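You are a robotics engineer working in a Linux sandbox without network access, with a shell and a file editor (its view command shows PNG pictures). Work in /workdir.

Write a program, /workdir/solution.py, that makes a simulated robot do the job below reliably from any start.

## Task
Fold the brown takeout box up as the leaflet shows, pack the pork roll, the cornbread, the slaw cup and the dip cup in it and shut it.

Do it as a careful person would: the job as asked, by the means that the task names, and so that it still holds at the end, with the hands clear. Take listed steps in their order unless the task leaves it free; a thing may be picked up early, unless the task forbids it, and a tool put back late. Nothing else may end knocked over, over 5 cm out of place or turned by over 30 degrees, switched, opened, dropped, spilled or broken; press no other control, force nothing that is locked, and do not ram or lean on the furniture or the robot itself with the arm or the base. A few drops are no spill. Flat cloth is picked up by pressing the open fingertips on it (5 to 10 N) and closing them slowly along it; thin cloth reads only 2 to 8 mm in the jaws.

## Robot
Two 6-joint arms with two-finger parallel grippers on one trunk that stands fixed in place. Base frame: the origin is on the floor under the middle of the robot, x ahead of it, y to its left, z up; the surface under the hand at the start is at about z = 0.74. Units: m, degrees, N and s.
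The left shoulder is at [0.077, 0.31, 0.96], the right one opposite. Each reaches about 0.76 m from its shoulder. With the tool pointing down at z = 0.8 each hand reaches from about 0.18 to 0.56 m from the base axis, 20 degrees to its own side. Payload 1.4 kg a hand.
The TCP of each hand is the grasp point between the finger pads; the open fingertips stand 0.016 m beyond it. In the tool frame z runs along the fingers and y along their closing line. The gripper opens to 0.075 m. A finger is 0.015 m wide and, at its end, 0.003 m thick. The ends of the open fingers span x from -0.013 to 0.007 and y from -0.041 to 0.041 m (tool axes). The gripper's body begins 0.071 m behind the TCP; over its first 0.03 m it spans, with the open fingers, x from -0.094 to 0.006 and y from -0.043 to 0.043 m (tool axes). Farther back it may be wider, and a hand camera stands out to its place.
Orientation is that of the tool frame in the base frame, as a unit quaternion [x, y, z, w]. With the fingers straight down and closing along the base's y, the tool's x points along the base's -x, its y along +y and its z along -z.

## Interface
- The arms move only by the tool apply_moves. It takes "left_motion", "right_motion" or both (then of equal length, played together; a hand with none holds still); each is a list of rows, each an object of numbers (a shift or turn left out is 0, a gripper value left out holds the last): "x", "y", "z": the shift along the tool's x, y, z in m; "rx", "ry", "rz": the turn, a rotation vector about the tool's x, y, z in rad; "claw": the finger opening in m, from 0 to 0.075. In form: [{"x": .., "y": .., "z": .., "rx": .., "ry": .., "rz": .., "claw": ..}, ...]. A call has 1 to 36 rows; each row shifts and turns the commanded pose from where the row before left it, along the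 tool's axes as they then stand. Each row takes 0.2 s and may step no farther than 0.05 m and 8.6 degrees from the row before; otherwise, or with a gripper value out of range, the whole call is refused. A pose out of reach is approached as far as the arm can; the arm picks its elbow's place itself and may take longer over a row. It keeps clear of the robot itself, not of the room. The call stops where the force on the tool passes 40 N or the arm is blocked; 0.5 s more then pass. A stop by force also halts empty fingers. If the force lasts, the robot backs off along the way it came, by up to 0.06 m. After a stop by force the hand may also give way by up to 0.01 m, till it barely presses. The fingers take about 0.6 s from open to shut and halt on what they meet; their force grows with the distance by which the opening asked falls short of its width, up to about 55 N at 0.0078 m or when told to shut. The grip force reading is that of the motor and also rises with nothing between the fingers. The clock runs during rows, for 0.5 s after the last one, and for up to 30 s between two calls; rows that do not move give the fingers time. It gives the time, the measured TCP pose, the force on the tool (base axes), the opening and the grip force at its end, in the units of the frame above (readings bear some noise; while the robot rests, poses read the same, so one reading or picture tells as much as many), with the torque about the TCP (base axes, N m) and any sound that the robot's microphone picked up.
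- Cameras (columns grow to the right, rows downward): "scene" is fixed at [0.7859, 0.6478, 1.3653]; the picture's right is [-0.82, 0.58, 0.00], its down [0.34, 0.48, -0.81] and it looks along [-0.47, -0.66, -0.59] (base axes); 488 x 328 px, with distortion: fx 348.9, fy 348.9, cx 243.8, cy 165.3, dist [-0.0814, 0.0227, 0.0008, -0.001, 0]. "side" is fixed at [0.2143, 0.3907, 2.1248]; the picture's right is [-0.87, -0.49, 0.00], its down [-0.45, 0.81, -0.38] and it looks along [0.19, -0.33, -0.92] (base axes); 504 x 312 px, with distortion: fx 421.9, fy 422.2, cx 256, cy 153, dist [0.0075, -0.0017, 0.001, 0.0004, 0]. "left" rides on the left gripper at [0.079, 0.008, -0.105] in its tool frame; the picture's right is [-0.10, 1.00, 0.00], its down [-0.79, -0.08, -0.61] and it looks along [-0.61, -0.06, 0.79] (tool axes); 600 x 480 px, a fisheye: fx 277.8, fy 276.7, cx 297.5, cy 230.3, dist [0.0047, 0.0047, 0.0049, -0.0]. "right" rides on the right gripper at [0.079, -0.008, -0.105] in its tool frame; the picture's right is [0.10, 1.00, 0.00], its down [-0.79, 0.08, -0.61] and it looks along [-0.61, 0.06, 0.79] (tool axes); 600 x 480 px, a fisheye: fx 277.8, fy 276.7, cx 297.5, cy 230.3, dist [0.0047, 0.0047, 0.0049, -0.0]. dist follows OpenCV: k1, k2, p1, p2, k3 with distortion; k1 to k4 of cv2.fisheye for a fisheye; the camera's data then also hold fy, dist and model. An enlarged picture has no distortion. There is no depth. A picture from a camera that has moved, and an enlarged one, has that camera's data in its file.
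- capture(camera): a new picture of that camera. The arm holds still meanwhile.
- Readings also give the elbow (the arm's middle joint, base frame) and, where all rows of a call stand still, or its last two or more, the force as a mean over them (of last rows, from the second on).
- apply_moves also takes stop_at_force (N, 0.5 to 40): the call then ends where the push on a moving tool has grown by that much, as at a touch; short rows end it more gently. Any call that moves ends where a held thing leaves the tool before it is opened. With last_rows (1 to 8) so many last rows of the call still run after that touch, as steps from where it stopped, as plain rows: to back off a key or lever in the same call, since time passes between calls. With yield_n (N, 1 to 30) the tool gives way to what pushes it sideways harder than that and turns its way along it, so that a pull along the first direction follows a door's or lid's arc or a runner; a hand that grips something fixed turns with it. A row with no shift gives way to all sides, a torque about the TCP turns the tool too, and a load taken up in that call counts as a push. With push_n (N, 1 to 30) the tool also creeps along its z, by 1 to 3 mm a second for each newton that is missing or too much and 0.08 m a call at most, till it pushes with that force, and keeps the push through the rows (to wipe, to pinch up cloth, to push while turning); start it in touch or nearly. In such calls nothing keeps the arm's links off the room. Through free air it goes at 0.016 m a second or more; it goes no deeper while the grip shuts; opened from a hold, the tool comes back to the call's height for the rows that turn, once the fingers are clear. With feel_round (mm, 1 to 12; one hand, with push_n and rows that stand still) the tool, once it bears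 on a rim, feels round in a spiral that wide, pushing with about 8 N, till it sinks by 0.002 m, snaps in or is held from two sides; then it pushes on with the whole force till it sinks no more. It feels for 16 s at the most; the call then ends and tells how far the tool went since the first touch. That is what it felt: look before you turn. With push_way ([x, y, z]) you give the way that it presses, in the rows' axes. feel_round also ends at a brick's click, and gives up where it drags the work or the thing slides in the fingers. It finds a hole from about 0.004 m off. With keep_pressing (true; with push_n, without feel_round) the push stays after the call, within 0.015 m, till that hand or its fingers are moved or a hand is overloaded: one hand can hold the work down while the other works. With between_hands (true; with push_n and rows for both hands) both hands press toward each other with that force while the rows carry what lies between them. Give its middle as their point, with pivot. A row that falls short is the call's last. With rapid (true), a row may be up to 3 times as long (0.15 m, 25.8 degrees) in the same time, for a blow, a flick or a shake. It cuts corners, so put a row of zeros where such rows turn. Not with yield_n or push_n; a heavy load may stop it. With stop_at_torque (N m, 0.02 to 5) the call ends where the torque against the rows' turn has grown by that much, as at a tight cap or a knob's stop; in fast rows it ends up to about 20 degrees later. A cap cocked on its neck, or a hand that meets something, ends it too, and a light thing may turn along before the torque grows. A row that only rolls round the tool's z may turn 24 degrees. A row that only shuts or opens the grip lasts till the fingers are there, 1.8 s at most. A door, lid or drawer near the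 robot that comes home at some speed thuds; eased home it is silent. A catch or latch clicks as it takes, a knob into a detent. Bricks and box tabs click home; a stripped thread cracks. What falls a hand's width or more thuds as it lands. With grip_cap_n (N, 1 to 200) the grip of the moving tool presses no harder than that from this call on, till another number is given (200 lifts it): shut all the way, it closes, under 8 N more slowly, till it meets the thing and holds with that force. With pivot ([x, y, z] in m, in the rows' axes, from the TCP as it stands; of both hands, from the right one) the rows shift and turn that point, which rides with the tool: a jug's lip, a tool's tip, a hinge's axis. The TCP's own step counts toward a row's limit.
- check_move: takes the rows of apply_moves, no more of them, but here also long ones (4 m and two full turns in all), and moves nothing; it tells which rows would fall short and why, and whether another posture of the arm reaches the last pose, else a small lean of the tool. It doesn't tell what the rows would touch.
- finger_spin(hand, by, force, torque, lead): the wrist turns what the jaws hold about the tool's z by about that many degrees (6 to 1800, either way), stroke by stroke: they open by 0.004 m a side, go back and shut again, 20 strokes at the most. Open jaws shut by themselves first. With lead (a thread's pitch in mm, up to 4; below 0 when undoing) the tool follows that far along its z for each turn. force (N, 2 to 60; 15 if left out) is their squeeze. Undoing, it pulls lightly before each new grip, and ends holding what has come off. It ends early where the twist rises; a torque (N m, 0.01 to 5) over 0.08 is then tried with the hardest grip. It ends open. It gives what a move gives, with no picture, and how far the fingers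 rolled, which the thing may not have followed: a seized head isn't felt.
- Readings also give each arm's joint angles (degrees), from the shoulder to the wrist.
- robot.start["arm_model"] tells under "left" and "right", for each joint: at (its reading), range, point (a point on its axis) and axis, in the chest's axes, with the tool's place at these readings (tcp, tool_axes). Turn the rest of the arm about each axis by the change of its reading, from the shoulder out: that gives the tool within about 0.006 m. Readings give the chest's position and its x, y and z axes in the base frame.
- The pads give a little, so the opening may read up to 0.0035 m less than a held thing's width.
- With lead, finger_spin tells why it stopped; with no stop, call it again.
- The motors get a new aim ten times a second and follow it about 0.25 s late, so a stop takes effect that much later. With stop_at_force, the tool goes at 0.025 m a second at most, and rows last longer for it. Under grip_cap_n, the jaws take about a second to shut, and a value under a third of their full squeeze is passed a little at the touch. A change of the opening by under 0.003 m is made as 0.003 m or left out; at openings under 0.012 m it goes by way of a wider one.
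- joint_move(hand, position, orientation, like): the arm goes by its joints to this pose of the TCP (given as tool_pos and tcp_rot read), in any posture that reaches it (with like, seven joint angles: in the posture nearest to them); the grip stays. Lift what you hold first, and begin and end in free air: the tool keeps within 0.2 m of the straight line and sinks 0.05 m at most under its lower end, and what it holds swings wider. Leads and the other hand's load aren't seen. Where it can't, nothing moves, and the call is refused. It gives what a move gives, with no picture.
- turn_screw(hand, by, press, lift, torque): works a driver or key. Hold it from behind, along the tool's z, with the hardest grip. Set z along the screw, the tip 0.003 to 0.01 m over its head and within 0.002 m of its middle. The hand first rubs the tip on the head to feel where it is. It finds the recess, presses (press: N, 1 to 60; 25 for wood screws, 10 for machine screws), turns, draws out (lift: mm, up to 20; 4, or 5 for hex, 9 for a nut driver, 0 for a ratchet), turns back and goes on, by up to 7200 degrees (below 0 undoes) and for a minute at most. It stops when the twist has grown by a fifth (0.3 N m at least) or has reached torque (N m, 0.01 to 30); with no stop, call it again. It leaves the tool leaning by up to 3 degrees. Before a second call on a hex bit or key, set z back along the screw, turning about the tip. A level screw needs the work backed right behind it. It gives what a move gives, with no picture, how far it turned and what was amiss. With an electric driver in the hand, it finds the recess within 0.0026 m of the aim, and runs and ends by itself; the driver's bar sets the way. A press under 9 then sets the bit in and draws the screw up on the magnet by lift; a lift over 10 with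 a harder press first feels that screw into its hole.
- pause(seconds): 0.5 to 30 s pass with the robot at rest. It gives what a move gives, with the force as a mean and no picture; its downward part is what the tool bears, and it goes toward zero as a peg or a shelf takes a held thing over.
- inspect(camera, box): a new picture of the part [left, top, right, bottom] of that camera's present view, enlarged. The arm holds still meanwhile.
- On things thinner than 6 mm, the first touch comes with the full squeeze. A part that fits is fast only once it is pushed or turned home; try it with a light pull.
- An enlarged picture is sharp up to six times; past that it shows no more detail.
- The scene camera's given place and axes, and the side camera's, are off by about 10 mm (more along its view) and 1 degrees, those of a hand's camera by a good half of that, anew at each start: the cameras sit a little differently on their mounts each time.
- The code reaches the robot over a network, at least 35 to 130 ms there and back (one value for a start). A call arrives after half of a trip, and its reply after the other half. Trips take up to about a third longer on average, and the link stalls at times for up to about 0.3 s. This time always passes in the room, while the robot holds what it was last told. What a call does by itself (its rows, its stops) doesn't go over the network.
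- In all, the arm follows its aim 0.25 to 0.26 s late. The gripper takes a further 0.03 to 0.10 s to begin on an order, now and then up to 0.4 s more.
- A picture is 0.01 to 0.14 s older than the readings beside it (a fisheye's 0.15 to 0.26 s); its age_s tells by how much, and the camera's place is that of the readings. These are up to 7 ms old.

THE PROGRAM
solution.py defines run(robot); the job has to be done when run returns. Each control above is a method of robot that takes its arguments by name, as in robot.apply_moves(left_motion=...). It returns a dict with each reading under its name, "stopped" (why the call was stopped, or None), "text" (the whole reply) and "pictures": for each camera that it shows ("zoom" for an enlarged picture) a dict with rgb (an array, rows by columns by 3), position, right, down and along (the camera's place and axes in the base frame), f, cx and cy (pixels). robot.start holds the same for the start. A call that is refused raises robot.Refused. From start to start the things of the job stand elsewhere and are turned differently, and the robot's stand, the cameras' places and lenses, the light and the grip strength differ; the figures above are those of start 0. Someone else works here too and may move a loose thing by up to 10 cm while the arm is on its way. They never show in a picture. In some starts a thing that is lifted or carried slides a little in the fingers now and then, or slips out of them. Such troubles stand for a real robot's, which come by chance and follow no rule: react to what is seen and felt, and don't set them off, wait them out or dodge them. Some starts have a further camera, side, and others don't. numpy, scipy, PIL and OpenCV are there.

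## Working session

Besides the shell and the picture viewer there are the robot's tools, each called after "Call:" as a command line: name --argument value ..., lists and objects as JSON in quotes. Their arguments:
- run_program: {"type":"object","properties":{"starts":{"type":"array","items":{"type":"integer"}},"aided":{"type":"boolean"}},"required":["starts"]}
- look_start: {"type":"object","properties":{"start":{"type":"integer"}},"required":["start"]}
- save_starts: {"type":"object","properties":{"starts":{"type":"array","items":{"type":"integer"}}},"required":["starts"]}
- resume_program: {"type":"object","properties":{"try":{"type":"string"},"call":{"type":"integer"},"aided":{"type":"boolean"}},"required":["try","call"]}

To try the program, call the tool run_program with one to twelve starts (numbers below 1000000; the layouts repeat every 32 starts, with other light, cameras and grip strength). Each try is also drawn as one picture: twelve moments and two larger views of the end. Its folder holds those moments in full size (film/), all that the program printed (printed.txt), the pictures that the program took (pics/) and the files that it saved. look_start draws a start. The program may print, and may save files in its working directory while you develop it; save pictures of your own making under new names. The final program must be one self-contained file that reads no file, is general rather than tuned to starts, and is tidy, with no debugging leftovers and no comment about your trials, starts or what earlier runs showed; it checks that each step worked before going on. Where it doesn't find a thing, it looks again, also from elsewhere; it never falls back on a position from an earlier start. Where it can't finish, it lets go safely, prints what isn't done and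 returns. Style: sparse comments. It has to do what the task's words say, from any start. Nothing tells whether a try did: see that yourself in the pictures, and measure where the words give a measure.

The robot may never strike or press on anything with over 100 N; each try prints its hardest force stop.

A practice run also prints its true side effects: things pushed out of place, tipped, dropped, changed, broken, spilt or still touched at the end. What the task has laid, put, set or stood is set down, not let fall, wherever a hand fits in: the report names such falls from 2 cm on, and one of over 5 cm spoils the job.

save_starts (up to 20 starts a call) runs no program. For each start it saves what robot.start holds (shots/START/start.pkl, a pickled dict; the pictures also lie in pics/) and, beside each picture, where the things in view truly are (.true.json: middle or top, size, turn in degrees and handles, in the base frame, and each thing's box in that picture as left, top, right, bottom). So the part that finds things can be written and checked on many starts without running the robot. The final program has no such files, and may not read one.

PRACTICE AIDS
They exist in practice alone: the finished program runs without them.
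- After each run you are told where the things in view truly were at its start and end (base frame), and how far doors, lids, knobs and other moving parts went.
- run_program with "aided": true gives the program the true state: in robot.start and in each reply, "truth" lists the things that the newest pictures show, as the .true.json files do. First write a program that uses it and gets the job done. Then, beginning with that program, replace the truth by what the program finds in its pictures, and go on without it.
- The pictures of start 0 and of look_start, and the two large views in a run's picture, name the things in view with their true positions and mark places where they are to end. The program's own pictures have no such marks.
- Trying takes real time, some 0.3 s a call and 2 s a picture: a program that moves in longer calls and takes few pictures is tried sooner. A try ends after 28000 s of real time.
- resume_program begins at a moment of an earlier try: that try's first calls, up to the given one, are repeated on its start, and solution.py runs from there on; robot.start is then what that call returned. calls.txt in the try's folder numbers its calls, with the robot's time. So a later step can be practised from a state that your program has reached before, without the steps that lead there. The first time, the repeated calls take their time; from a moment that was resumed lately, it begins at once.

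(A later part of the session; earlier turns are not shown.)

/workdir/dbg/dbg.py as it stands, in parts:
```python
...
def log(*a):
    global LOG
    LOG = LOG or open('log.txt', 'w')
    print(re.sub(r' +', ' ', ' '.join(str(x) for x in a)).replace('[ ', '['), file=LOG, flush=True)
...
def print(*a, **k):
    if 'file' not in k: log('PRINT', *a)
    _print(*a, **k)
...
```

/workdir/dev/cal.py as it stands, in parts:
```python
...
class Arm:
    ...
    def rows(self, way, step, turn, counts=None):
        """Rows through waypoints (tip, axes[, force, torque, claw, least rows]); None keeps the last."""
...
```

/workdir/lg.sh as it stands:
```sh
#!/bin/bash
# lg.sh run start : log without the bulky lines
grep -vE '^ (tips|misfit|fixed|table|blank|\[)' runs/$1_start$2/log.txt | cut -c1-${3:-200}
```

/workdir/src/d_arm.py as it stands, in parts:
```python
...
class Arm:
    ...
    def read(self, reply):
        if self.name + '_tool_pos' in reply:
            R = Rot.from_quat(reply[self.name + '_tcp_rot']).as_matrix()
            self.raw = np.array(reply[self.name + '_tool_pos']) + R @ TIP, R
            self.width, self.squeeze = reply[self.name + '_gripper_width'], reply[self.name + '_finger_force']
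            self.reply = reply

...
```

```bash
cd /workdir; sed -n 1,330p src/e_plan.py
```

```text
Option = namedtuple('Option', 'merit arm sweep R entry balls')
Pair = namedtuple('Pair', 'merit option spot grip')
Plan = namedtuple('Plan', 'merit arm how')
NO_PLAN = Plan(-np.inf, None, None)


def postures(name, tip, tilts=(0, 10, 20, 30, 40, 50), step=20):
    """Tool axes all round, as seen from the shoulder."""
    az = azimuth(tip - shoulder(name))
    grid = np.array([(a, t, r) for t in tilts for a in np.arange(-180, 180, 360 / max(1, round(t * 0.6))) for r in range(-180, 180, step)], float)
    return rz(az + grid[:, 0]) @ ry(-grid[:, 1]) @ rz(grid[:, 2] - grid[:, 0]) @ np.diag([-1.0, 1, -1])


def room(arm, q, box, things, touched=(), width=0.0):
    """Least distance from the arm to the table, the trunk, the things and the card that it isn't to touch."""
    C, r = arm.body(q, width)
    fingers, rest = (C[..., :FINGERS, :], r[:FINGERS]), (C[..., FINGERS:, :], r[FINGERS:])
    return np.min([slab_gap(*fingers, box.slabs(touched) + things), slab_gap(*rest, box.slabs() + things + TRUNK),
                   (C[..., 32:, 2] - r[32:]).min(-1) - TABLE - CARD], 0)


def guarded(arm, q, width=0.0):
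    """Room to the trunk as the robot's own guard reckons it from the asked angles."""
    return slab_gap(*coarse(*body(arm.name, q, width)), TRUNK) - 0.006


def cloud(arm, q, asked, width=0.0):
    """All the room that the arm takes at these joint angles, as one set of balls."""
    parts = [coarse(*arm.body(np.reshape(q, (-1, 6)), width)), coarse(*body(arm.name, np.reshape(asked, (-1, 6)), width))]
    centres = np.concatenate([part[0] for part in parts])
    return centres.reshape(-1, 3), np.tile(parts[0][1], len(centres))


def merit(lee, gap):
    return np.minimum(np.minimum(lee / 14, gap / 0.012), 1)


def rate(arm, moments, things):
    """Merit of each posture along moments of (tips, axes, force, box, panels that may be touched, opening)."""
    lee, share, angles = 99, 1, []
    for tips, Rs, force, *_ in moments:
        q, left = arm.solve(tips, Rs)
        asked = loaded(arm.name, q, force)
        if norm(force) > 8:
            borne = LAG / np.maximum(LAG, norm(fk(arm.name, asked)[0] - fk(arm.name, q)[0]))
            asked, share = q + (asked - q) * borne[:, None], np.minimum(share, borne)
        angles.append((q, asked))
        lee = np.minimum(lee, np.minimum(left, slack(asked) + 3))
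    gap = np.where(lee > 5, 1.0, -1.0)
    for (q, asked), (*_, box, touched, width) in zip(angles, moments):
        ok = gap > 0.002
        if ok.any():
            gap[ok] = np.min([gap[ok], room(arm, q[ok], box, things, touched, width), guarded(arm, asked[ok], width)], 0)
    return merit(lee, gap) + share - 1


def route(arm, q0, q1, box, things, other, width):
    """Joint angles along a free way from q0 to q1."""
    def margin(q):
        return np.min([room(arm, q, box, things, (), width) / 0.025, guarded(arm, q, width) / 0.015, slack(q) / 5,
                       ball_gap(*coarse(*body(arm.name, q, width)), *other) / 0.04, (arm.pose(q)[0][..., 2] - TABLE) / 0.03], 0)

    def along(corners, n):
        f = (np.arange(1, n + 1) / n)[:, None]
        legs = corners[..., :-1, None, :] * (1 - f) + corners[..., 1:, None, :] * f
        return legs.reshape(*corners.shape[:-2], -1, 6)

    def cost(corners):
        return np.abs(np.diff(corners, axis=-2) * [1.6, 1.6, 1.2, 1, 1, 1]).max(-1).sum(-1)

    need = min(1.0, 0.85 * margin(np.array([q0, q1])).min())
    best = -np.inf, None
    for spread in (0, 8, 16, 30):
        n = 120 if spread else 1
        shift = RANDOM.normal(size=(n, 1, 6)) * [0.7, 0.7, 0.7, 1.5, 1.5, 2] + [0, -0.8, 0, 0.8, 0, 0]
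        vias = q0 + (q1 - q0) * np.sort(RANDOM.uniform(size=(n, 2, 1)), 1) + spread * (shift + 0.4 * RANDOM.normal(size=(n, 2, 6)))
        ways = np.concatenate([np.tile(q0, (n, 1, 1)), vias, np.tile(q1, (n, 1, 1))], 1)
        ways = ways[np.argsort(cost(ways))]
        rough = margin(along(ways, 3)).min(-1)
        for i in np.argsort(-np.minimum(rough, need), kind='stable')[:8]:
            m = margin(along(ways[i], 14)).min()
            if m > best[0]:
                best = m, ways[i]
            if m >= need:
                return along(ways[i], 14)
    if best[0] < min(0.4, need - 0.2):
        raise Failed(f'no free way for the {arm.name} arm')
    return along(best[1], 14)


def thin(arm, way):
    """Poses along the way, one row apart."""
    tips, Rs = fk(arm.name, way)
    turn = np.degrees(np.arccos(np.clip((np.einsum('nij,nij->n', Rs[1:], Rs[:-1]) - 1) / 2, -1, 1)))
    done = np.r_[0, np.cumsum(np.maximum(norm(np.diff(tips, axis=0)) / 0.04, turn / 7.5) + 1e-9)]
    marks = np.linspace(0, done[-1], int(done[-1]) + 2)[1:]
    return list(zip(*arm.pose(np.stack([np.interp(marks, done, j) for j in way.T], 1))))


def finger_edges():
    depth = np.arange(0, 60, 2.0)
    half = np.interp(depth, (0, 28, 68), (2, 6.5, 23.5))
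    return np.array([(x, s * h, -d) for d, h in zip(depth, half) for x in (6, -7 - 0.93 * d) for s in (1, -1)]) / 1000


EDGES = finger_edges()


def standoff(slab, P, away, Rs, edges=EDGES):
    """How far from P the shut fingers must stand to just touch the slab."""
    middle, R, half = slab
    Q = np.moveaxis((P[..., None, :] - middle + edges @ np.swapaxes(Rs, -1, -2)) @ R, -1, 0)
    v = away @ R + 1e-9
    ends = [(-q / k - abs(h / k), -q / k + abs(h / k)) for q, k, h in zip(Q, v, half)]
    enter, leave = np.max([e[0] for e in ends], 0), np.min([e[1] for e in ends], 0)
    return np.where(leave > enter, leave, -0.03).max(-1)


class Touch:
    """One moment of a push on a panel's outer face, with a thrust toward its hinge."""

    def __init__(self, box, name, radius, along, force, thrust=0.0, width=0.0, lead=0.0):
        self.box, self.name, self.radius, self.along, self.width, self.thrust, self.lead = box, name, radius, along, width, thrust, lead
        self.rounds = 4 if thrust > 1 or name in TUCKS else 1
        O, M = box.hinge(name)
        self.P = O + M @ vec(radius, along, 0)
        self.away = unit(vec(*-M[:2, 2], max(-M[2, 2], 0)))
        self.force = M @ vec(-thrust, 0, force)
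        self.turn = expm(unit(np.cross(UP, self.away)) * np.radians(lead))

    def level(self, Rs):
        return self.P + UP * np.maximum(0, TABLE + 0.0015 + lowest(Rs) - self.P[2])[..., None]

    def tips(self, Rs):
        P = self.level(Rs)
        return P + self.away * standoff(self.box.slab(self.name), P, self.away, Rs)[..., None]

    def flaw(self, Rs, tips):
        """Loss of merit where the fingers bear too near the hinge or far above their tips."""
        further, P = self.box.bent({self.name: self.box.angles[self.name] + 12}), self.level(Rs)
        d = (tips - P) @ self.away
        if self.lead:
            high = d - standoff(self.box.slab(self.name), P, self.away, Rs, EDGES[:20])
            return 15 * high + 6 * np.abs(d) + 0.3 * ramp(high, 0, 0.002) * (self.name in EARS and self.box.angles[self.name] < 55)
        lever = (d - standoff(further.slab(self.name), P, self.away, Rs)) / np.radians(12)
        return 6 * np.abs(d) + (0 if self.thrust else np.maximum(0, 1 - lever / self.radius / 0.7))


class Sweep:
    """Shut fingers carry a panel through its touches."""

    def __init__(self, touches, touched=()):
        self.touches, self.touched = touches, touched or (touches[0].name,)

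    def postures(self, hand, middle):
        return postures(hand, middle, (0, 10, 20, 30, 40))

    def options(self, arm, things, count):
        """The best unlike postures, each with the place to come from and the balls that the arm sweeps."""
        first, middle = self.touches[0], self.touches[len(self.touches) // 2].P
        Rs = self.postures(arm.name, middle)
        Rs = Rs[arm.solve(middle, self.touches[len(self.touches) // 2].turn @ Rs)[1] > 3]
        if not len(Rs):
            return []
        axes = [t.turn @ Rs for t in self.touches]
        tips = [t.tips(R) for t, R in zip(self.touches, axes)]
        entry = tips[0] + first.away * 0.012 - axes[0][..., 2] * 0.045
        moments = [(entry, axes[0], ZERO, first.box, (), first.width), (tips[0] + first.away * 0.012, axes[0], ZERO, first.box, self.touched, first.width)]
        moments += [(tip, R, t.force, t.box, self.touched, t.width) for tip, R, t in zip(tips, axes, self.touches)]
        flaws = [t.flaw(R, tip) for tip, R, t in zip(tips, axes, self.touches)]
        score = rate(arm, moments, things) - np.max(flaws[1:], 0) - 0.1 * (1 + axes[0][:, 2, 2])
        out = []
        for i in np.argsort(-score):
            if score[i] < 0.2 or len(out) == count:
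                break
            if all(np.trace(Rs[i].T @ o.R) < 2.8 for o in out):
                picks = [moments[k] for k in (0, 2, len(moments) // 2, -3, -1)]
                qs = [arm.joints(m[0][i], m[1][i]) for m in picks]
                out.append(Option(score[i], arm, self, Rs[i], entry[i], cloud(arm, qs[1::2], [loaded(arm.name, q, m[2]) for q, m in zip(qs, picks)])))
        return out


def choices(arm, sweeps, things, count):
    return sorted((option for sweep in sweeps for option in sweep.options(arm, things, count)), key=lambda o: -o.merit)


class Straddle(Touch):
    """A touch by the inner one of the open fingers, with the other outside the front wall."""

    def outward(self, Rs):
        return Rs[..., 1] * np.sign(Rs[..., 1] @ -self.box.R[:, 1])[..., None] * self.width / 2

    def tips(self, Rs):
        return super().tips(Rs) + self.outward(Rs)

    def flaw(self, Rs, tips):
        return 0 * tips[:, 0]


class Saddle(Straddle):
    """The fingers astride the upright front wall, the inner tip that far inside it and below its top."""

    def __init__(self, box, along, inside, below, width, load):
        angle = np.degrees(np.arctan2(inside, -below))
        super().__init__(box.bent({'front': 90, 'top': min(angle, 90), 'inner': max(angle - 90, 0)}), 'inner', 0.03, along, 0, 0, width)
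        O, M = self.box.hinge('front')
        self.P, self.rounds = O + M @ vec(span('front') - below, along, inside), 4
        self.away = M @ vec(sind(min(angle, 80)), 0, -cosd(min(angle, 80))) if angle < 120 else UP
        self.force = -self.away * load

    def tips(self, Rs):
        return self.P + UP * lowest(Rs)[..., None] + self.outward(Rs)


class FrontSweep(Sweep):
    """Takes the inner wall through stages of (the three creases' angles, radius, force, thrust, opening, lead)."""

    def __init__(self, box, along, stages, saddles=()):
        touches = [Straddle(box.bent(dict(zip(CHAIN, state))), 'inner', radius, along, *rest) for state, radius, *rest in stages]
        super().__init__(touches + list(saddles), CHAIN + FRONT_EARS)
        self.skews = (0,) if saddles else (-8, 0, 8)

    def postures(self, hand, middle):
        yaw, flip, roll, pitch = combos(self.skews, (0, 180), self.skews, np.arange(-40, 41, 8.0))
        return self.touches[0].box.R @ rx(roll) @ ry(pitch) @ rz(yaw + flip) @ frame(-UP, vec(1, 0, 0))


def front_sweep(box, along):
    """Carries the front wall up by the inner wall's edge."""
    now = vec(*(box.angles[name] for name in CHAIN))
    states = [now] + [(front, top, now[2] + more) for front, top, more in ((6, 8, 6), (16, 15, 14), (32, 16, 16), (50, 15, 14), (70, 14, 12), (88, 13, 10)) if front > now[0] + 4]
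    overlap = span('inner') * sind(np.clip(sum(now), 14, 25))
    return FrontSweep(box, along, [(state, span('inner') - overlap / sind(np.clip(sum(state), 14, 55)), 1.5 * (k > 0), 0.8, 0, 35) for k, state in enumerate(states)])


def rollover(box, along):
    """One finger stands the front wall up and carries the inner wall over it, while the other comes down outside."""
    front, top, inner = (box.angles[name] for name in CHAIN)
    stages = [((front + (90 - front) * share, top + 2 * k, inner + k), 0.015, k + 0.5 * (k > 0), 0, width, lead * (top + inner < 60))
              for k, (share, width, lead) in enumerate(((0, 0, 30), (0.3, 0, 25), (0.65, 0.03, 15), (1, 0.05, 5)))]
    stops = (18, -13, 45, 9), (21, -7, 42, 10), (23, 0, 38, 11), (27, 8, 38, 11), (30, 21, 37, 9), (28, 33, 34, 6)
    stops = [stop for stop in stops[:-1] if np.degrees(np.arctan2(stop[0], -stop[1])) > top + inner + 8] + [stops[-1]]
    return FrontSweep(box, along, stages, [Saddle(box, along, inside / 1000, below / 1000, width / 1000, load) for inside, below, width, load in stops])


class Grip:
    """One moment at which the fingers hold a panel by its faces and turn with it."""

    def __init__(self, box, name, spot, start, swivel):
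        O, M = box.hinge(name)
        turn = M @ start.hinge(name)[1].T
        self.box, self.name, self.force, self.width = box, name, ZERO, 0.03 if box is start else 0.012
        self.P, self.away, self.turn = O + M @ spot, M[:, 0], expm(-swivel * (logm(turn) @ M[:, 2]) * M[:, 2]) @ turn

    def tips(self, Rs):
        return self.P + 0 * Rs[..., 0]

    def flaw(self, Rs, tips):
        return 0 * tips[:, 0]


class Haul(Sweep):
    def __init__(self, boxes, name, spot, touched, swivel):
        super().__init__([Grip(box, name, spot, boxes[0], swivel) for box in boxes], touched)
        self.spot = spot

    def postures(self, hand, middle):
        pitch, flip = combos(np.arange(-63, 64, 7.0), (1, -1))
        first = self.touches[0]
        return first.box.hinge(first.name)[1] @ rz(pitch) @ frame(vec(-1, 0, 0), np.multiply.outer(flip, vec(0, 1, 0)))


def pin_options(arm, spots, boxes, things, load, pull):
    """Poses in which shut fingers can hold the card down: merit, tips, axes and balls."""
    Rs = [postures(arm.name, spot, step=30) for spot in spots]
    tips = np.concatenate([spot + UP * lowest(R)[:, None] for spot, R in zip(spots, Rs)])
    Rs = np.concatenate(Rs)
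    force = pull - UP * load
    score = rate(arm, [(tips - Rs[..., 2] * 0.04, Rs, ZERO, boxes[0], (), 0)] + [(tips, Rs, force, b, (), 0) for b in boxes], things)
    tips, Rs, score = tips[score > 0.3], Rs[score > 0.3], score[score > 0.3]
    q = arm.joints(tips, Rs)
    asked = loaded(arm.name, q, force)
    lag = norm(fk(arm.name, asked)[0] - fk(arm.name, q)[0])
    score = score - 2 * lag - 20 * np.maximum(0, lag - 0.08)
    keep = np.argsort(-score)[:900]
    centres, radii = coarse(*body(arm.name, np.stack([q, asked], 1)[keep]))
    return score[keep], tips[keep], Rs[keep], centres, radii


def crowding(gap):
    return np.minimum(0, gap / 0.045 - 1) * 1.2


def plan_pair(arms, sweeps, spots, load, things):
    """Plans, the best first, for one hand to sweep while the other holds the card down."""
    plans, best = [], -1
    touches = sweeps[0].touches
    boxes = [touches[k].box for k in (0, len(touches) // 2, -1)]
    pull = capped(-max((t.force * [1, 1, 0] for t in touches), key=norm), 0.45 * load)
    for arm in arms:
        options = [o for o in choices(arm, sweeps, things, 12)[:16] if o.merit > best] if best < 0.7 and spots else []
        if not options:
            continue
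        held, tips, Rs, centres, radii = pin_options(arm.other, spots, boxes, things, load, pull)
        for option in options if len(held) else []:
            twist = np.max([np.abs(np.cross(t.P - tips, t.force)[:, 2]) for t in option.sweep.touches], 0)
            total = np.minimum(held, option.merit) + 0.2 * (held + option.merit - 2) - 0.6 * twist
            if total.max() < best - 0.1:
                continue
            bound = total + crowding(ball_gap(*bulk(centres[:, 1], radii), *bulk(*option.balls)))
            order, top = np.argsort(-bound), None
            for part in np.split(order[:240], range(20, min(240, len(order)), 20)):
                if top and bound[part[0]] < max(top.merit + 0.02, best - 0.1):
                    break
                both = total[part] + crowding(ball_gap(centres[part], radii, *option.balls).min(-1))
                k = np.argmax(both)
                if not top or both[k] > top.merit:
                    top = Pair(both[k], option, tips[part[k]], Rs[part[k]])
            plans.append(top)
            best = max(best, top.merit)
    return sorted(plans, key=lambda p: -p.merit)


NIP = 22


class Bite:
    """One finger stands inside the crease while the other takes the panel from outside and rolls it up about the first."""
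```

```bash
cd /workdir; ./lg.sh 096 17 170 | awk '/^== inner/{exit} {print}' | grep -vE '^\s*[0-9]+ (r[0-9]+|press|close|load)|crease|FOOD|glance|fit ' | head -130
```

```text
 off [8.9 -0.2 0.6]
== near (try 1) call 64 t 87 cpu 8 [420.9 -213.2 -184.4]
 nip 0.75 near right top 34 [0. -0.1 -1. ] [0. -1. 0.1]
 LOOK 84 True err [-0.1 1. -0.2] 
 nip 0.73 near right top 28 [0. 0. -1.] [0. -1. 0.]
 LOOK 105 True err [-0.3 0.4 -0.6] near=9/8 
 nip 0.65 near right top 28 [0. -0.3 -1. ] [0. -1. 0.3]
 LOOK 126 True err [-0.6 0.5 -0.1] near=16/16 
 pair 0.61 near left z [-0.4 0.2 -0.9] x [-0.6 -0.8 0.1] pin [-40. 0.] [-0.2 -0.7 -0.6]
 pin right [1.1 -0.6 -4.2]
 137 near 16 err [-3 -1 2] pin [1 -1] <503 -229 172> near=15 nfe=0
 138 near 33 err [5 -2 -8] pin [1 -1] <503 -229 172> near=19 nfe=0
 139 near 33 err [2 -3 -3] pin [2 -1] <503 -229 172> near=26 nfe=0
 140 near 50 err [6 -3 -4] pin [1 -1] <504 -229 172> near=39 nfe=0
 141 near 50 err [1 -3 0] pin [1 -1] <504 -229 172> near=45 nfe=0
 142 near 68 err [-11 -2 9] pin [1 -1] <504 -229 172> near=80 nfe=0
 143 near 85 err [0 0 2] pin [0 -1] <504 -229 172> near=82 nfe=0
 144 near 102 err [3 2 -2] pin [1 -1] <504 -229 172> near=94 nfe=0
 145 near 119 err [3 2 -6] pin [1 -1] <504 -229 172> near=116 nfe=0
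 146 near 136 err [6 2 -6] pin [0 -1] <504 -229 172> near=134 nfe=-0
 held <505 -229 172> near=152 nbe=-49 nfe=-49
 LOOK 166 True err [-0.2 0.8 -0.4] near=90/90 nbe=-22/-22 nfe=-23/-22 
== far (try 1) call 166 t 227 cpu 22 [513.6 -228.4 -187.7]
 try far [370. -230. -179.9] cost 8.88 merit 0.36
 try far [390. -210. -195.9] cost 10.06 merit 0.48
 try far [370. -190. -179.9] cost 10.21 merit 0.48
 try far [390. -210. -163.9] cost 10.27 merit 0.48
 try far [410. -230. -179.9] cost 10.32 merit 0.48
 try far [370. -150. -179.9] cost 10.55 merit 0.48
 try far [390. -170. -203.9] cost 10.61 merit 0.62
 carry 0.99 cornbread left [0. 0. 10.2] [0. 0. -1.] [335. 120. -35.1] 0
 seen [-0.2 2.6 0. ] -1.0
 shut 45.1 3.6 [-1.6 -1. -0.1] <348 71 757 54 t0>
 leg 45.1 3.9 [-3. 0.6 -3.8] <346 72 772 54 t1>
 leg 45.1 3.0 [-2. 0.5 -3.8] <327 119 773 55 t0>
 down 45.1 [1.6 -1.3 -1. ] <331 119 757 55 t0>
 carry 0.95 pork roll left [2.1 0. 11.4] [0.2 0. -1. ] [515. 90. -1.5] -0
 seen [1.4 2.4 0. ] -1.0
 shut 45.400000000000006 3.3 [-1.4 0.8 -3.1] <495 38 759 -2 t0>
 leg 45.400000000000006 3.4 [-3.4 3.1 -12. ] <492 39 768 -2 t0>
 leg 45.400000000000006 3.1 [-3.8 3.3 -8.9] <504 92 771 -1 t0>
 down 45.400000000000006 [-1.1 1.2 -2.3] <508 91 759 -1 t0>
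 haul 1.00 right 1 [513.6 -228.4 -187.7] [390. -170. -203.9]
 wall near 2.5 19.7 <504 -229 172> near=90 nbe=-22 nfe=-22
 left [0.1 -0. 0. ] <383 -169 156 t1> near=89 nbe=-22 nfe=-22
 LOOK 223 True err [-0.3 -0.4 -0.5] near=90/? nbe=-22/-22 nfe=-23/-22 
 nip 0.71 far right top 40 [0. 0. -1.] [0. -1. 0.]
 LOOK 240 True err [0.2 0.2 -0.2] near=90/89 nbe=-22/? nfe=-23/-22 far=4/4 
 nip 0.71 far right top 40 [0. 0. -1.] [0. -1. 0.]
 LOOK 262 True err [-0. -0.5 -0.6] near=90/89 nbe=-22/? nfe=-23/-22 far=6/6 
 nip 0.71 far right top 40 [0. 0. -1.] [0. -1. 0.]
 LOOK 284 True err [-0.8 -0. 0. ] near=90/88 nbe=-22/? nfe=-23/-22 far=5/6 
 nip 0.72 far right top 40 [0. 0. -1.] [0. -1. 0.]
 LOOK 303 True err [-0.3 -0.7 -0.3] near=90/88 nbe=-22/? nfe=-23/-22 far=7/7 
 nip 0.73 far right top 40 [0. 0. -1.] [0. -1. 0.]
 LOOK 319 True err [-0.8 -0.3 -0.3] near=90/88 nbe=-22/? nfe=-23/-22 far=9/10 
 nip 0.74 far right top 40 [0. 0. -1.] [0. -1. 0.]
 LOOK 333 True err [-0.9 -0.5 -0.5] near=90/88 nbe=-22/? nfe=-23/-22 far=8/9 
 nip 0.76 far right top 40 [0. -0.1 -1. ] [0. -1. 0.1]
 LOOK 355 True err [-0.3 -1. -0.1] near=90/88 nbe=-22/? nfe=-23/-22 far=22/23 
PRINT Trouble at the step "far": the far panel stays flat
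 LOOK 361 True err [-0.6 -0.5 -0.1] near=89/88 nbe=-22/-22 nfe=-23/-22 far=21/? 
== far (try 2) call 365 t 491 cpu 52 [348.3 -144.7 -199.5]
 try far [370. -230. -179.9] cost 7.06 merit 0.37
 try far [370. -190. -179.9] cost 7.32 merit 0.49
 try far [390. -210. -195.9] cost 7.50 merit 0.49
 try far [390. -170. -203.9] cost 7.53 merit 0.63
 carry 0.99 cornbread left [0. 0. 10.2] [0. 0. -1.] [350. 150. -32.1] 0
 seen [-0.2 3. 0. ] -1.5
 shut 43.7 3.7 [-3.4 2.1 -3.2] <331 117 757 57 t0>
 leg 43.7 4.6 [-2.6 2. -6.4] <332 117 773 57 t0>
 leg 43.7 4.5 [-2.7 1.2 -5.2] <345 147 775 58 t0>
 down 43.7 [-0.6 -0. -2.9] <347 147 758 58 t1>
 haul 1.00 right 1 [348.3 -144.7 -199.5] [390. -170. -203.9]
 wall near 2.5 16.8 <339 -144 160> near=89 nbe=-22 nfe=-22 far=23
 left [-1.2 -0.6 -0.3] <382 -169 156 t1> near=88 nbe=-22 nfe=-22 far=23
 LOOK 401 True err [-1. -0.1 -0.7] near=89/88 nbe=-22/-22 nfe=-23/-22 far=22/? 
 pair 0.64 far right z [0.2 -0.6 -0.8] x [0.4 0.8 -0.5] pin [40. -0.] [-0.3 0. -0.9]
 pin left [-2. 0.8 -4.1]
 413 far 22 err [5 1 -3] pin [-2 -1] <382 -169 156> far=24 ffe=0
 414 far 38 err [-5 1 -9] pin [-1 0] <381 -169 156> far=30 ffe=0
 415 far 38 err [0 1 -2] pin [-2 -1] <381 -169 156> far=39 ffe=0
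 416 far 55 err [-3 0 -4] pin [-1 -1] <381 -169 156> far=50 ffe=0
 417 far 71 err [4 1 1] pin [-1 -1] <381 -168 156> far=74 ffe=0
 418 far 87 err [1 1 0] pin [-1 0] <381 -168 156> far=87 ffe=0
 419 far 103 err [-7 1 -2] pin [-1 0] <381 -168 156> far=90 ffe=0
 420 far 120 err [-3 0 -1] pin [-1 -1] <381 -168 156> far=113 ffe=0
 421 far 136 err [4 -1 3] pin [-1 -1] <381 -168 156> far=135 ffe=-1
 held <381 -168 156> near=88 nbe=-22 nfe=-22 far=156 fbe=-59 ffe=-59
 LOOK 437 True err [-0.7 -0.4 -0.7] near=89/88 nbe=-22/-22 nfe=-23/-22 far=89/? fbe=-32/-32 ffe=-32/? 
== far front ear (try 1) call 437 t 590 cpu 74 [389.2 -168.6 -204.1]
 try far front ear [350. -230. -179.9] cost 6.46 merit 0.61
 haul 1.00 right 1 [389.2 -168.6 -204.1] [350. -230. -179.9]
 wall near 2.5 20.0 <382 -168 156> near=89 nbe=-22 nfe=-22 far=88 fbe=-32
 left [-0.6 0.4 -0.3] <342 -227 180> near=89 nbe=-22 nfe=-22 far=88 ffe=-32
 LOOK 458 True err [-0.2 -0.2 -0.5] near=92/89 nbe=-22/-22 nfe=-23/-22 far=89/? fbe=-32/? ffe=-32/-32 
 pair 0.61 far front ear right z [-0. -0.3 -0.9] x [0.4 0.9 -0.3] pin [50. -120.] [-0.3 0.2 -0.9]
 pin left [-3.1 -0.2 -3.1]
 470 ffe -16 err [1 -1 1] pin [-1 -1] <342 -227 180> far=88 ffe=-14
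 471 ffe 6 err [0 0 0] pin [-1 -1] <342 -227 180> far=90 ffe=5
 472 ffe 28 err [-2 -1 -9] pin [-1 -1] <342 -227 180> far=92 ffe=24
 473 ffe 50 err [4 5 -3] pin [-1 -1] <342 -227 180> far=90 ffe=54
 474 ffe 72 err [-6 -5 2] pin [0 -1] <342 -227 180> far=89 ffe=62
 475 ffe 95 err [-3 6 3] pin [0 -2] <342 -227 180> far=90 ffe=98
 476 ffe 117 err [-3 -6 3] pin [1 0] <342 -227 180> far=91 ffe=109
 477 ffe 139 err [-7 2 4] pin [1 0] <342 -227 180> far=89 ffe=143
 478 ffe 161 err [4 -2 -1] pin [0 0] <342 -227 180> far=86 ffe=154
 479 ffe 161 err [-4 1 3] pin [1 0] <342 -227 180> far=81 ffe=160
 held <342 -227 180> near=89 nbe=-22 nfe=-22 far=81 fbe=-32 ffe=160
 LOOK 490 True err [-0.4 0.1 -0.5] near=90/89 nbe=-22/-22 nfe=-23/-22 far=82/81 fbe=-32/? ffe=94/91 
== near front ear (try 1) call 490 t 660 cpu 83 [350.5 -227.1 -179.8]
 try near front ear [390. -170. -195.9] cost 4.98 merit 0.85
 haul 1.00 right 1 [350.5 -227.1 -179.8] [390. -170. -195.9]
 wall near 2.5 19.6 <340 -228 179> near=90 nbe=-22 nfe=-22 far=81 ffe=91
 left [-0.3 -0.2 0.4] <382 -169 164 t1> near=89 nbe=-22 nfe=-22 far=81 ffe=91
 LOOK 509 True err [-0. -0.3 -0.6] near=90/89 nbe=-22/-22 nfe=-23/-22 far=82/? fbe=-32/-31 ffe=94/91 
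 pair 0.85 near front ear left z [0. 0.3 -0.9] x [0.4 0.9 0.3] pin [50. 50.] [-0.1 -0.1 -1. ]
 pin right [2.6 -0.2 -1.2]
 521 nfe -8 err [-1 0 -1] pin [0 0] <382 -169 164> near=89 nfe=-8
 522 nfe 14 err [-3 1 1] pin [0 0] <382 -169 164> near=89 nfe=15
 523 nfe 35 err [2 0 -1] pin [0 0] <382 -169 164> near=89 nfe=30
 524 nfe 56 err [2 -1 -2] pin [1 -1] <382 -169 164> near=89 nfe=52
 525 nfe 77 err [-2 2 2] pin [1 -1] <382 -169 164> near=89 nfe=77
 526 nfe 98 err [1 0 0] pin [0 -1] <382 -169 164> near=89 nfe=97
 527 nfe 119 err [1 1 0] pin [0 -1] <382 -169 164> near=86 nfe=119
 528 nfe 140 err [0 -1 0] pin [0 0] <382 -169 164> near=84 nfe=137
 529 nfe 161 err [1 0 -1] pin [0 -1] <382 -169 164> near=83 nfe=160
 held <382 -169 164> near=83 nbe=-22 nfe=160 far=81 fbe=-31 ffe=91
 LOOK 540 True err [-0.9 -0. -0.4] near=83/83 nbe=-22/-22 nfe=92/90 far=82/? fbe=-32/-31 ffe=94/? 
== far back ear (try 1) call 540 t 725 cpu 92 [390. -169.2 -195.8]
```

```bash
cd /workdir; sed -n 330,560p src/e_plan.py
```

```text
    """One finger stands inside the crease while the other takes the panel from outside and rolls it up about the first."""

    def __init__(self, box, name, along, pitch, flip, top):
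        O, self.M = box.bent({name: 0}).hinge(name)
        self.box, self.name, self.top, self.length = box, name, top, span(name)
        self.behind = min(0.018, WIDE - 0.008 - self.length)
        self.foot = O + self.M @ vec(-self.behind, 0, CARD / 2) + np.multiply.outer(along, self.M[:, 1])
        self.stance = rx(pitch) @ frame(-UP, np.multiply.outer(flip, vec(0, 1, 0)))
        self.corner = np.where(pitch * flip < 0, 0.005, -0.006) * np.minimum(1, np.abs(pitch) / 5)

    def point(self, roll, width, lift=0.0, down=0.0, inward=0.0, share=0.0, twist=0.0, **more):
        R = self.M @ ry(-roll) @ self.stance
        across = self.M @ ry(-roll) @ vec(width / 2 + 0.001, 0, 0)
        corner = R[..., 0] * self.corner[..., None]
        force = self.M @ vec(-inward, 0, -down)
        torque = np.cross(corner + across * (2 * share - 1), force) - self.M[:, 1] * twist
        return Point(self.foot + UP * lift + across - corner, R, force, torque, **more)

    def slip(self, arm, roll):
        """How far the inner finger stands from its place."""
        return (arm.pos - self.point(roll, arm.width).tip) * [1, 1, 0]

    def moments(self):
        box, name, angle = self.box, self.name, self.box.angles[self.name]
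        poses = [(-2, WIDE, 0.02 + self.length * sind(angle), 0), (-2, WIDE, 0, 12), (0, 0.055, 0, 12),
                 (self.top / 3, 0.065, 0, NIP, NIP * 0.3), (self.top, WIDE, 0, 8), (self.top, 0.055, 0, NIP * 0.8, NIP * 0.2)]
        return [(*self.point(*pose)[:3], box, [name] + [n for n in PANELS if PANELS[n][0] == name], pose[1]) for pose in poses]


def plan_bite(arms, box, name, things):
    along, pitch, flip = combos(vec(-1, 0, 1) * (0.04 if name in WALLS else 0.02), np.arange(-40, 41, 8.0), (1, -1))
    best = NO_PLAN
    for arm in arms:
        for top in (40, 34, 28):
            score = rate(arm, Bite(box, name, along, pitch, flip, top).moments(), things) - np.abs(pitch) / 150 - np.abs(along) + top / 50 - 0.8
            i = np.argmax(score)
            if score[i] > best.merit:
                best = Plan(score[i], arm, Bite(box, name, along[i], pitch[i], flip[i], top))
    return best


def between(box, goal, share):
    return Box(*(box.c + (goal.c - box.c) * share)[:2], box.yaw + wrap(goal.yaw - box.yaw) * share, box.angles)


DRAG = 7


def plan_drag(arms, box, goal, table, things):
    """The hand, and the spot and axes in the box's frame, with which the open fingers can drag the card to the goal."""
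    yaw, pitch = combos(np.arange(0, 360, 15.0), np.arange(-40, 41, 10.0))
    stances = rz(yaw) @ ry(pitch) @ frame(-UP, vec(1, 0, 0))
    spots = [vec(0, y, CARD) for y in (0, 0.05, 0.12, 0.2) if min(table.inside(b.w(0, y, 0)) for b in (box, goal)) > 0.05]
    best = NO_PLAN
    for arm in arms:
        for spot in spots:
            force = (unit(goal.c - box.c) * 0.55 - UP) * DRAG
            moments = []
            for share, lift, f in ((0, 0.05, ZERO), (0, 0, force), (0.5, 0, force), (1, 0, force), (1, 0.05, ZERO)):
                b = between(box, goal, share)
                moments.append((b.w(spot) + UP * (lift + lowest(b.R @ stances))[:, None], b.R @ stances, f, b, (), WIDE))
            score = rate(arm, moments, things) - np.abs(pitch) / 200 - norm(spot[:2] - vec(0, 0.05))
            i = np.argmax(score)
            if score[i] > best.merit:
                best = Plan(score[i], arm, (spot, stances[i]))
    return best


def handles(box):
    """The walls by which the box can be held."""
    return ['front'] if box.angles['front'] > 80 else [wall for wall in WALLS if box.angles[wall] > 65]


def plan_haul(arms, boxes, walls, things):
    """How a hand can take the box through these states by one of the walls."""
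    hauls = [Haul(boxes, wall, vec(0.028, along, CARD * (wall == 'front')), CHAIN + FRONT_EARS if wall == 'front' else (wall,), 0)
             for wall in walls for along in (0, 0.025, -0.025)]
    plans = [Plan(o.merit - abs(o.sweep.spot[1]) * 6, arm, o) for arm in arms for o in choices(arm, hauls, things, 1)]
    return max(plans, key=lambda p: p.merit, default=NO_PLAN)


def wall_sweep(box, name, along, press=16):
    start, length = box.angles[name], span(name)
    angles = np.linspace(start, 136, max(4, int((136 - start) / 14)))
    touches = [Touch(box.bent({name: a}), name, length - np.interp(a, (15, 25, 45, 100, 125), (0.05, 0.032, 0.019, 0.015, 0.01)), along,
                     np.interp(a - start, (0, 15, 100), (0.5, 1.2, 2.5)), np.interp(a, (30, 65), (3, 0))) for a in angles]
    return Sweep(touches + [Touch(box.bent({name: 146}), name, length - 0.01, along, press)])


def tuck_sweep(box, name, along, top):
    start, length = box.angles[name], span(name)
    angles = np.r_[np.arange(start, 55, 12), np.linspace(max(65, start), top, int((top - 35) / 17))]
    return Sweep([Touch(box.bent({name: a}), name, length - np.interp(a, (15, 25, 45, 100), (0.042, 0.03, 0.017, 0.013)), along,
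                        np.interp(a - start, (0, 15, 100), (0.5, 1.2, 3.5)), np.interp(a, (30, 65), (4.5, 0))) for a in angles])


def lid_touch(box, back, lid, along):
    total = back + lid
    radius = span('lid') - 0.025 / sind(np.clip(total, 20, 65)) - np.interp(lid, (20, 66), (0, 0.035))
    return Touch(box.bent({'back': back, 'lid': lid}), 'lid', radius, along, 1, np.interp(total, (100, 130), (0, -0.5)), lead=np.interp(total, (60, 110), (25, 0.1)))


def lid_sweep(box, along):
    now = box.angles['back'], box.angles['lid']
    states = [now] + [(a, max(now[1], a / 10)) for a in [*np.arange(now[0] + 12, 84, 13), 89]] + [(90, a) for a in (25, 40, 55) if a > now[1] + 4] + [(90, 67)]
    return Sweep([lid_touch(box, *state, along) for state in states], ('lid', 'flap'))


class Cage:
    """One of the open fingers on the lid, that far behind its front edge, and the other before the flap."""

    def __init__(self, box, along, behind, slant, width, push=0.0, press=0.0):
        O, M = box.bent({'flap': 0}).hinge('flap')
        self.box, self.name, self.width, self.thrust = box, 'flap', width, 0
        self.P = O + M @ vec(sind(slant) * width / 2 - behind, along, cosd(slant) * width / 2 - CARD / 2)
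        self.away, self.force, self.inward = -M[:, 2], M @ vec(-push, 0, press), -M[:, 0]
        self.turn = M @ ry(slant - 90)

    def tips(self, Rs):
        return self.P - self.turn[:, 2] * jut(Rs, self.turn[:, 2])[..., None]

    def flaw(self, Rs, tips):
        return 0 * tips[:, 0]


class Tuck(Sweep):
    def __init__(self, box, along):
        rest, width = box.angles['flap'], 0.054

        def cage(back, lid, flap, spare, push, press=0.0):
            slant = np.degrees(np.arccos((0.029 * sind(flap) + CARD / 2) / width))
            behind = width * sind(slant) - 0.029 * cosd(flap) - CARD / 2 - spare
            return Cage(box.bent({'back': back, 'lid': lid + 90 - back, 'flap': flap}), along, behind, slant, width, push, press)

        touches = [cage(90, 67, rest, 0.005, 0), cage(86, 67, rest, 0.001, 0, 0.3)]
        touches += [cage(86, 67, rest + (108 - rest) * f, 0, 4 * f) for f in (0.35, 0.7, 1)] + [cage(86, lid, 108, 0, 4, 0.5) for lid in (72, 78)]
        touches += [Cage(box.bent({'back': 88, 'lid': lid + 2, 'flap': 93}), along, 0.045, lid + 5, WIDE, 0, press) for lid, press in ((79, 1), (84, 3), (91, 7))]
        super().__init__(touches, ('flap', 'lid') + CHAIN)

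    def postures(self, hand, middle):
        pitch, flip = combos(np.arange(-40, 41, 8.0), (1, -1))
        return rx(pitch) @ frame(UP, np.multiply.outer(flip, vec(0, 1, 0)))


class Stop(Touch):
    """Shut fingers pressed on the table against the foot of the back wall."""

    def __init__(self, box, along, force):
        super().__init__(box.bent({'back': 86, 'lid': 71}), 'back', 0.003, along, 0)
        self.force = force

    def flaw(self, Rs, tips):
        return 6 * np.abs((tips - self.P) @ self.away)


def plan_shut(arms, box, things):
    """One hand carries the lid over and then stands behind the box while the other tucks the flap in."""
    def clearest(options, clouds, tuck):
        scores = [option.merit + crowding(ball_gap(*balls, *tuck.balls)) for option, balls in zip(options, clouds)]
        return max(scores), options[np.argmax(scores)]

    best, forces = NO_PLAN, (ZERO, -UP * 8, -UP * 8 - box.R[:, 1] * 3)
    backing = [Sweep([Stop(box, along, force) for force in forces], ('back',) + BACK_EARS) for along in (-0.03, 0, 0.03)]
    for arm in arms:
        presses = choices(arm, [lid_sweep(box, along) for along in (-0.05, 0, 0.05)], things, 8) if best.merit < 0.7 else []
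        tucks = choices(arm.other, [Tuck(box, along) for along in (-0.04, 0, 0.04)], things, 6) if presses else []
        stops = choices(arm, backing, things, 6) if tucks else []
        ends = [arm.joints(o.sweep.touches[-1].tips(o.R), o.R) for o in presses]
        ends = [cloud(arm, q, q) for q in ends]
        for tuck in tucks if stops else []:
            (pressing, press), (stopping, stop) = clearest(presses, ends, tuck), clearest(stops, [o.balls for o in stops], tuck)
            total = min(tuck.merit, pressing, stopping) + 0.1 * (tuck.merit + pressing + stopping - 3)
            if total > best.merit:
                best = Plan(total, arm, (press, tuck, stop))
    return best


def ear_sweep(box, name, lead, swivel):
    """The push is low on the ear and slides upward, so that it doesn't tip the wall in and jam the ear on the floor."""
    side, wall = np.sign(box.hinge(name)[1][2, 1]), PANELS[name][0]
    angles = np.linspace(box.angles[name] - 6, 161, 10)
    touches = [Touch(box.bent({name: a, wall: max(box.angles[wall], 89 * (k > 1))}), name, 0.046, side * np.interp(a, (10, 70), (-0.017, -0.009)),
                     np.interp(k, (0, 2, 9), (0, 0.5, 0.9)), lead=lead) for k, a in enumerate(angles)]
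    for touch in touches:
        touch.turn = touch.turn @ rz(swivel * wrap(azimuth(touch.away) - azimuth(touches[5].away)))
    return Sweep(touches)


def pair_job(box, name):
    """The sweeps that would fold this panel, the spots at which the card can be held down meanwhile, and the force for that."""
    def spots(xs, ys):
        return list(box.w(np.c_[(*combos(xs, ys, CARD),)]))

    if name in WALLS:
        return [wall_sweep(box, name, a) for a in (-0.03, 0, 0.03)], spots((-0.04, 0.04), (-0.17, -0.13, -0.06, 0, 0.13, 0.2)), 10
    if name in EARS:
        return [ear_sweep(box, name, lead, swivel) for lead, swivel in ((18, 0.3), (12, 0))], spots((-0.05, 0.05), (-0.18, -0.12, -0.05, 0.05, 0.12, 0.2)), 8
    if name in CHAIN:
        return [(rollover if name == 'top' else front_sweep)(box, a) for a in (-0.02, 0, 0.02)], spots((-0.05, 0, 0.05), (0, 0.03, 0.06)), 10
    if name == 'back':
        boxes = [box] + [box.bent({'back': a, 'lid': a / 10}) for a in (10, 20, 32, 45, 58) if a > box.angles['back'] + 3]
        hauls = [Haul(boxes, wing, vec(0.028, side * a, 0), (wing,), 0.8) for wing, side in (('near wing', 1), ('far wing', -1)) for a in (-0.03, -0.01)]
        return hauls, spots((-0.05, -0.025, 0.025, 0.05), (0.01,)) + spots((-0.078, 0.078), (0.025,)), 10
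    top, ys = (108, (0.17, 0.2, 0.23)) if name == 'flap' else (165, (0.17, 0.2, 0.23, 0.27))
    return [tuck_sweep(box, name, a, top) for a in (-0.02, 0, 0.02)], spots((-0.04, 0, 0.04), ys), 12


LOW, HIGH = 0.02, 0.075


def stations(food, goal, turn):
    """The food at short steps along its way."""
    shares = np.linspace(0, 1, 3 + int(norm(goal.c - food.c) / 0.025))
    return [Food(food.name, *(food.c + (goal.c - food.c) * share)[:2], food.yaw + turn * share) for share in shares]


def heights(arm, stops, tip, R, box, things):
    """How high the food is carried at each stop: low wherever that is free."""
    q = arm.joints(np.array([at.w(tip) for at in stops]) + UP * LOW, np.array([at.R for at in stops]) @ R)
    free = slab_gap(np.array([at.balls()[0] for at in stops]) + UP * LOW, stops[0].balls()[1], box.slabs() + things) > 0.012
    free = np.r_[True, free & (room(arm, q, box, things, (), stops[0].loose) > 0.008), True]
    return np.where(free[:-2] & free[1:-1] & free[2:], LOW, HIGH)


def plan_carry(arms, food, goals, box, things):
    """The hand that best takes the food to one of the goals, with its grip in the food's frame, that goal and the turn on the way."""
    tips, Rs, flaws = food.grips()

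    def merits(arm, at, kinds, width):
        P, Q = at.w(tips[:, kinds]).reshape(-1, 3), (at.R @ Rs[:, kinds]).reshape(-1, 3, 3)
        score = rate(arm, [(P + UP * z, Q, ZERO, box, (), width) for z in (0, 0.025, 0.05)], things).reshape(len(tips), -1)
```

```bash
cd /workdir; cat > nipstat2.py <<'E'
import re,sys,glob
run=sys.argv[1]
for f in sorted(glob.glob(f'runs/{run}_start*/log.txt')):
    s=f.split('start')[1].split('/')[0]
    L=open(f).read().split('\n'); i=0; out=[]
    while i<len(L):
        m=re.match(r' nip (\S+) (.*) (left|right) top (\d+) \[(.*?)\]',L[i])
        if m:
            name=m[2]; j=i+1; rows=[]; stop=''
            while j<len(L) and not L[j].startswith((' LOOK',' nip','==','PRINT')):
                r=re.match(r' \d+ (\w+) A \((\S+) (\S+)\) B \((\S+) (\S+)\) phi (\S+) w (\S+) sq (\S+) F (\S+) <(.*?)> (.*)',L[j])
                if r: rows.append(r)
                if '!!' in L[j] and 'stopped' in L[j]: stop+=' S40' if '40 N' in L[j] else ' left' if 'left the' in L[j] else ' blk'
                j+=1
            def ang(r):
                return sum(float(x.split('=')[1]) for x in r[11].split() if x.split('=')[0] in {'near':['near'],'far':['far'],'inner':['top','inner'],'near wing':['nw'],'far wing':['fw'],'flap':['flap']}[name])
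            if rows:
                mx=max(ang(r) for r in rows)
                t=f'{name[:6]}/{m[3][0]} p{float(m[5].split()[1]):+.1f} {ang(rows[0]):.0f}>{mx:.0f}@{rows[-1][1]} F{max(int(r[9]) for r in rows)}'
            else: t=f'{name[:6]}/{m[3][0]} p{float(m[5].split()[1]):+.1f} land'
            out.append(t+stop+('@'+rows[-1][1] if stop and rows else ''))
            i=j
        else: i+=1
    print(s,':',' | '.join(out))
E
python3 nipstat2.py 096
```

```text
1 : near/r p+0.0 0>34@r28 F25 | near/r p+0.0 12>50@r34 F24 S40@r34 | far/r p+0.0 0>24@r22 F22 | far/r p+0.0 9>35@r22 F20 | far/r p+0.0 14>33@r16 F20 | far/r p+0.0 14>55@r40 F22 | inner/l p-0.4 0>35@r34 F20 | inner/l p-0.4 land S40 | inner/l p-0.4 5>50@r40 F21 left@r40
10 : near/r p+0.0 0>37@r34 F23 | far/r p-0.1 0>49@r40 F24 left@r40 | inner/l p-0.4 0>15@r16 F12 | inner/l p-0.4 0>16@r16 F13 | inner/l p-0.4 0>16@r16 F13 | inner/l p-0.4 0>16@r16 F13 | inner/l p-0.4 0>20@r16 F13 | inner/l p-0.4 1>16@r10 F13 | inner/l p-0.4 0>46@r40 F17 left@r40 | inner/l p-0.4 7>17@r5 F12 | inner/l p-0.4 8>17@r5 F13 | inner/l p-0.4 8>17@r5 F13 | inner/l p-0.4 8>23@r10 F15 | inner/l p-0.4 8>22@r10 F14 | inner/l p-0.4 8>24@r10 F14 | inner/l p-0.4 8>24@r10 F14
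12 : near/r p+0.0 0>15@r16 F23 | near/r p+0.0 land | near/r p+0.0 5>25@r16 F23 | near/r p+0.0 7>21@r10 F22 S40@r10 | near/r p+0.0 8>24@r16 F19 | near/r p+0.0 9>38@r40 F20 | near/r p+0.0 14>36@r22 F21 | near/r p+0.0 15>28@r10 F18 | far wi/r p+0.0 0>18@r16 F21 | far wi/r p+0.0 7>36@r22 F21 | near w/r p+0.1 0>28@r22 F23 | near w/r p+0.1 10>57@r40 F24 left@r40 | flap/r p+0.0 0>28@r24 F23 | flap/r p+0.0 10>51@r34 F26
13 : near/r p-0.3 0>33@r28 F23 | near/r p-0.3 11>42@r28 F24 | far/r p+0.0 0>8@r40 F12 | far/r p-0.3 0>17@r16 F15 | far/r p-0.3 5>13@r10 F15 | far/r p-0.3 6>14@r5 F14 | far/r p-0.3 6>10@r5 F14 | far/r p-0.3 5>19@r40 F17 | far/r p-0.3 6>15@r5 F14 | far/r p+0.0 6>44@r34 F13 left blk@r34 | inner/l p-0.4 0>35@r34 F23 | inner/l p-0.4 7>46@r34 F23 | inner/l p-0.4 12>46@r28 F24
17 : near/r p-0.1 0>1@r34 F27 | near/r p+0.0 0>31@r28 F25 | near/r p-0.3 8>41@r28 F27 | far/r p+0.0 0>16@r16 F18 | far/r p+0.0 4>20@r40 F16 | far/r p+0.0 6>20@r40 F17 | far/r p+0.0 6>29@r28 F18 | far/r p+0.0 7>23@r10 F18 | far/r p+0.0 10>24@r10 F17 | far/r p-0.1 9>52@r40 F19 | inner/r p-0.4 land S40 | inner/r p-0.4 0>45@r40 F15 | inner/r p-0.4 10>54@r40 F15
19 : near/r p+0.0 0>26@r24 F22 | near/r p+0.0 9>34@r24 F22 | near/r p+0.0 13>36@r24 F21 | near/r p+0.0 15>39@r19 F22 S40@r19 | far/r p+0.0 0>42@r40 F18 | inner/l p-0.6 0>32@r28 F25 | inner/l p-0.6 6>38@r28 F26 | inner/l p-0.6 9>42@r28 F25 | inner/l p-0.4 12>47@r28 F25 | inner/l p-0.4 14>51@r28 F25 S40@r28
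2 : near/r p-0.3 0>35@r34 F24 | near/r p-0.3 14>53@r40 F25 | far/r p+0.0 0>24@r22 F18 | far/r p+0.0 8>16@r5 F13 | far/r p+0.0 10>44@r40 F15
21 : near/r p-0.1 0>42@r40 F25 left@r40 | far wi/r p-0.3 0>42@r40 F21 left@r40 | near w/r p-0.3 0>46@r40 F25 left@r40 | flap/r p+0.0 1>48@r40 F23 left@r40
3 : near/r p+0.0 0>22@r22 F22 | near/r p+0.0 8>38@r28 F22 | far/r p-0.1 0>15@r16 F19 | far/r p-0.1 5>32@r22 F19 | far/r p-0.1 12>34@r22 F19 | far/r p-0.1 13>33@r16 F20 | far/r p-0.1 13>39@r22 F20 | inner/l p-0.3 0>46@r40 F22 left@r40 | inner/l p-0.3 11>56@r40 F23
5 : near/r p+0.0 0>22@r22 F21 | near/r p+0.0 8>37@r28 F24 | far wi/r p-0.3 0>27@r24 F20 | far wi/r p-0.4 10>46@r34 F24 | near w/r p+0.0 0>32@r28 F23
7 : near/r p-0.1 0>41@r40 F25 | far/r p+0.0 0>30@r22 F24 S40@r22 | far/r p+0.0 12>37@r22 F20 | far/r p+0.0 15>44@r28 F21 | inner/l p-0.4 0>45@r40 F26 left@r40 | inner/l p-0.4 12>58@r40 F26 left@r40
9 : near/l p+0.3 0>36@r34 F25 | far wi/r p-0.3 0>18@r16 F19 | far wi/r p-0.3 6>31@r22 F19 | far wi/r p-0.3 11>53@r40 F18 | near w/r p-0.3 0>43@r40 F28 left@r40 | flap/r p+0.0 0>45@r40 F26 left@r40
```

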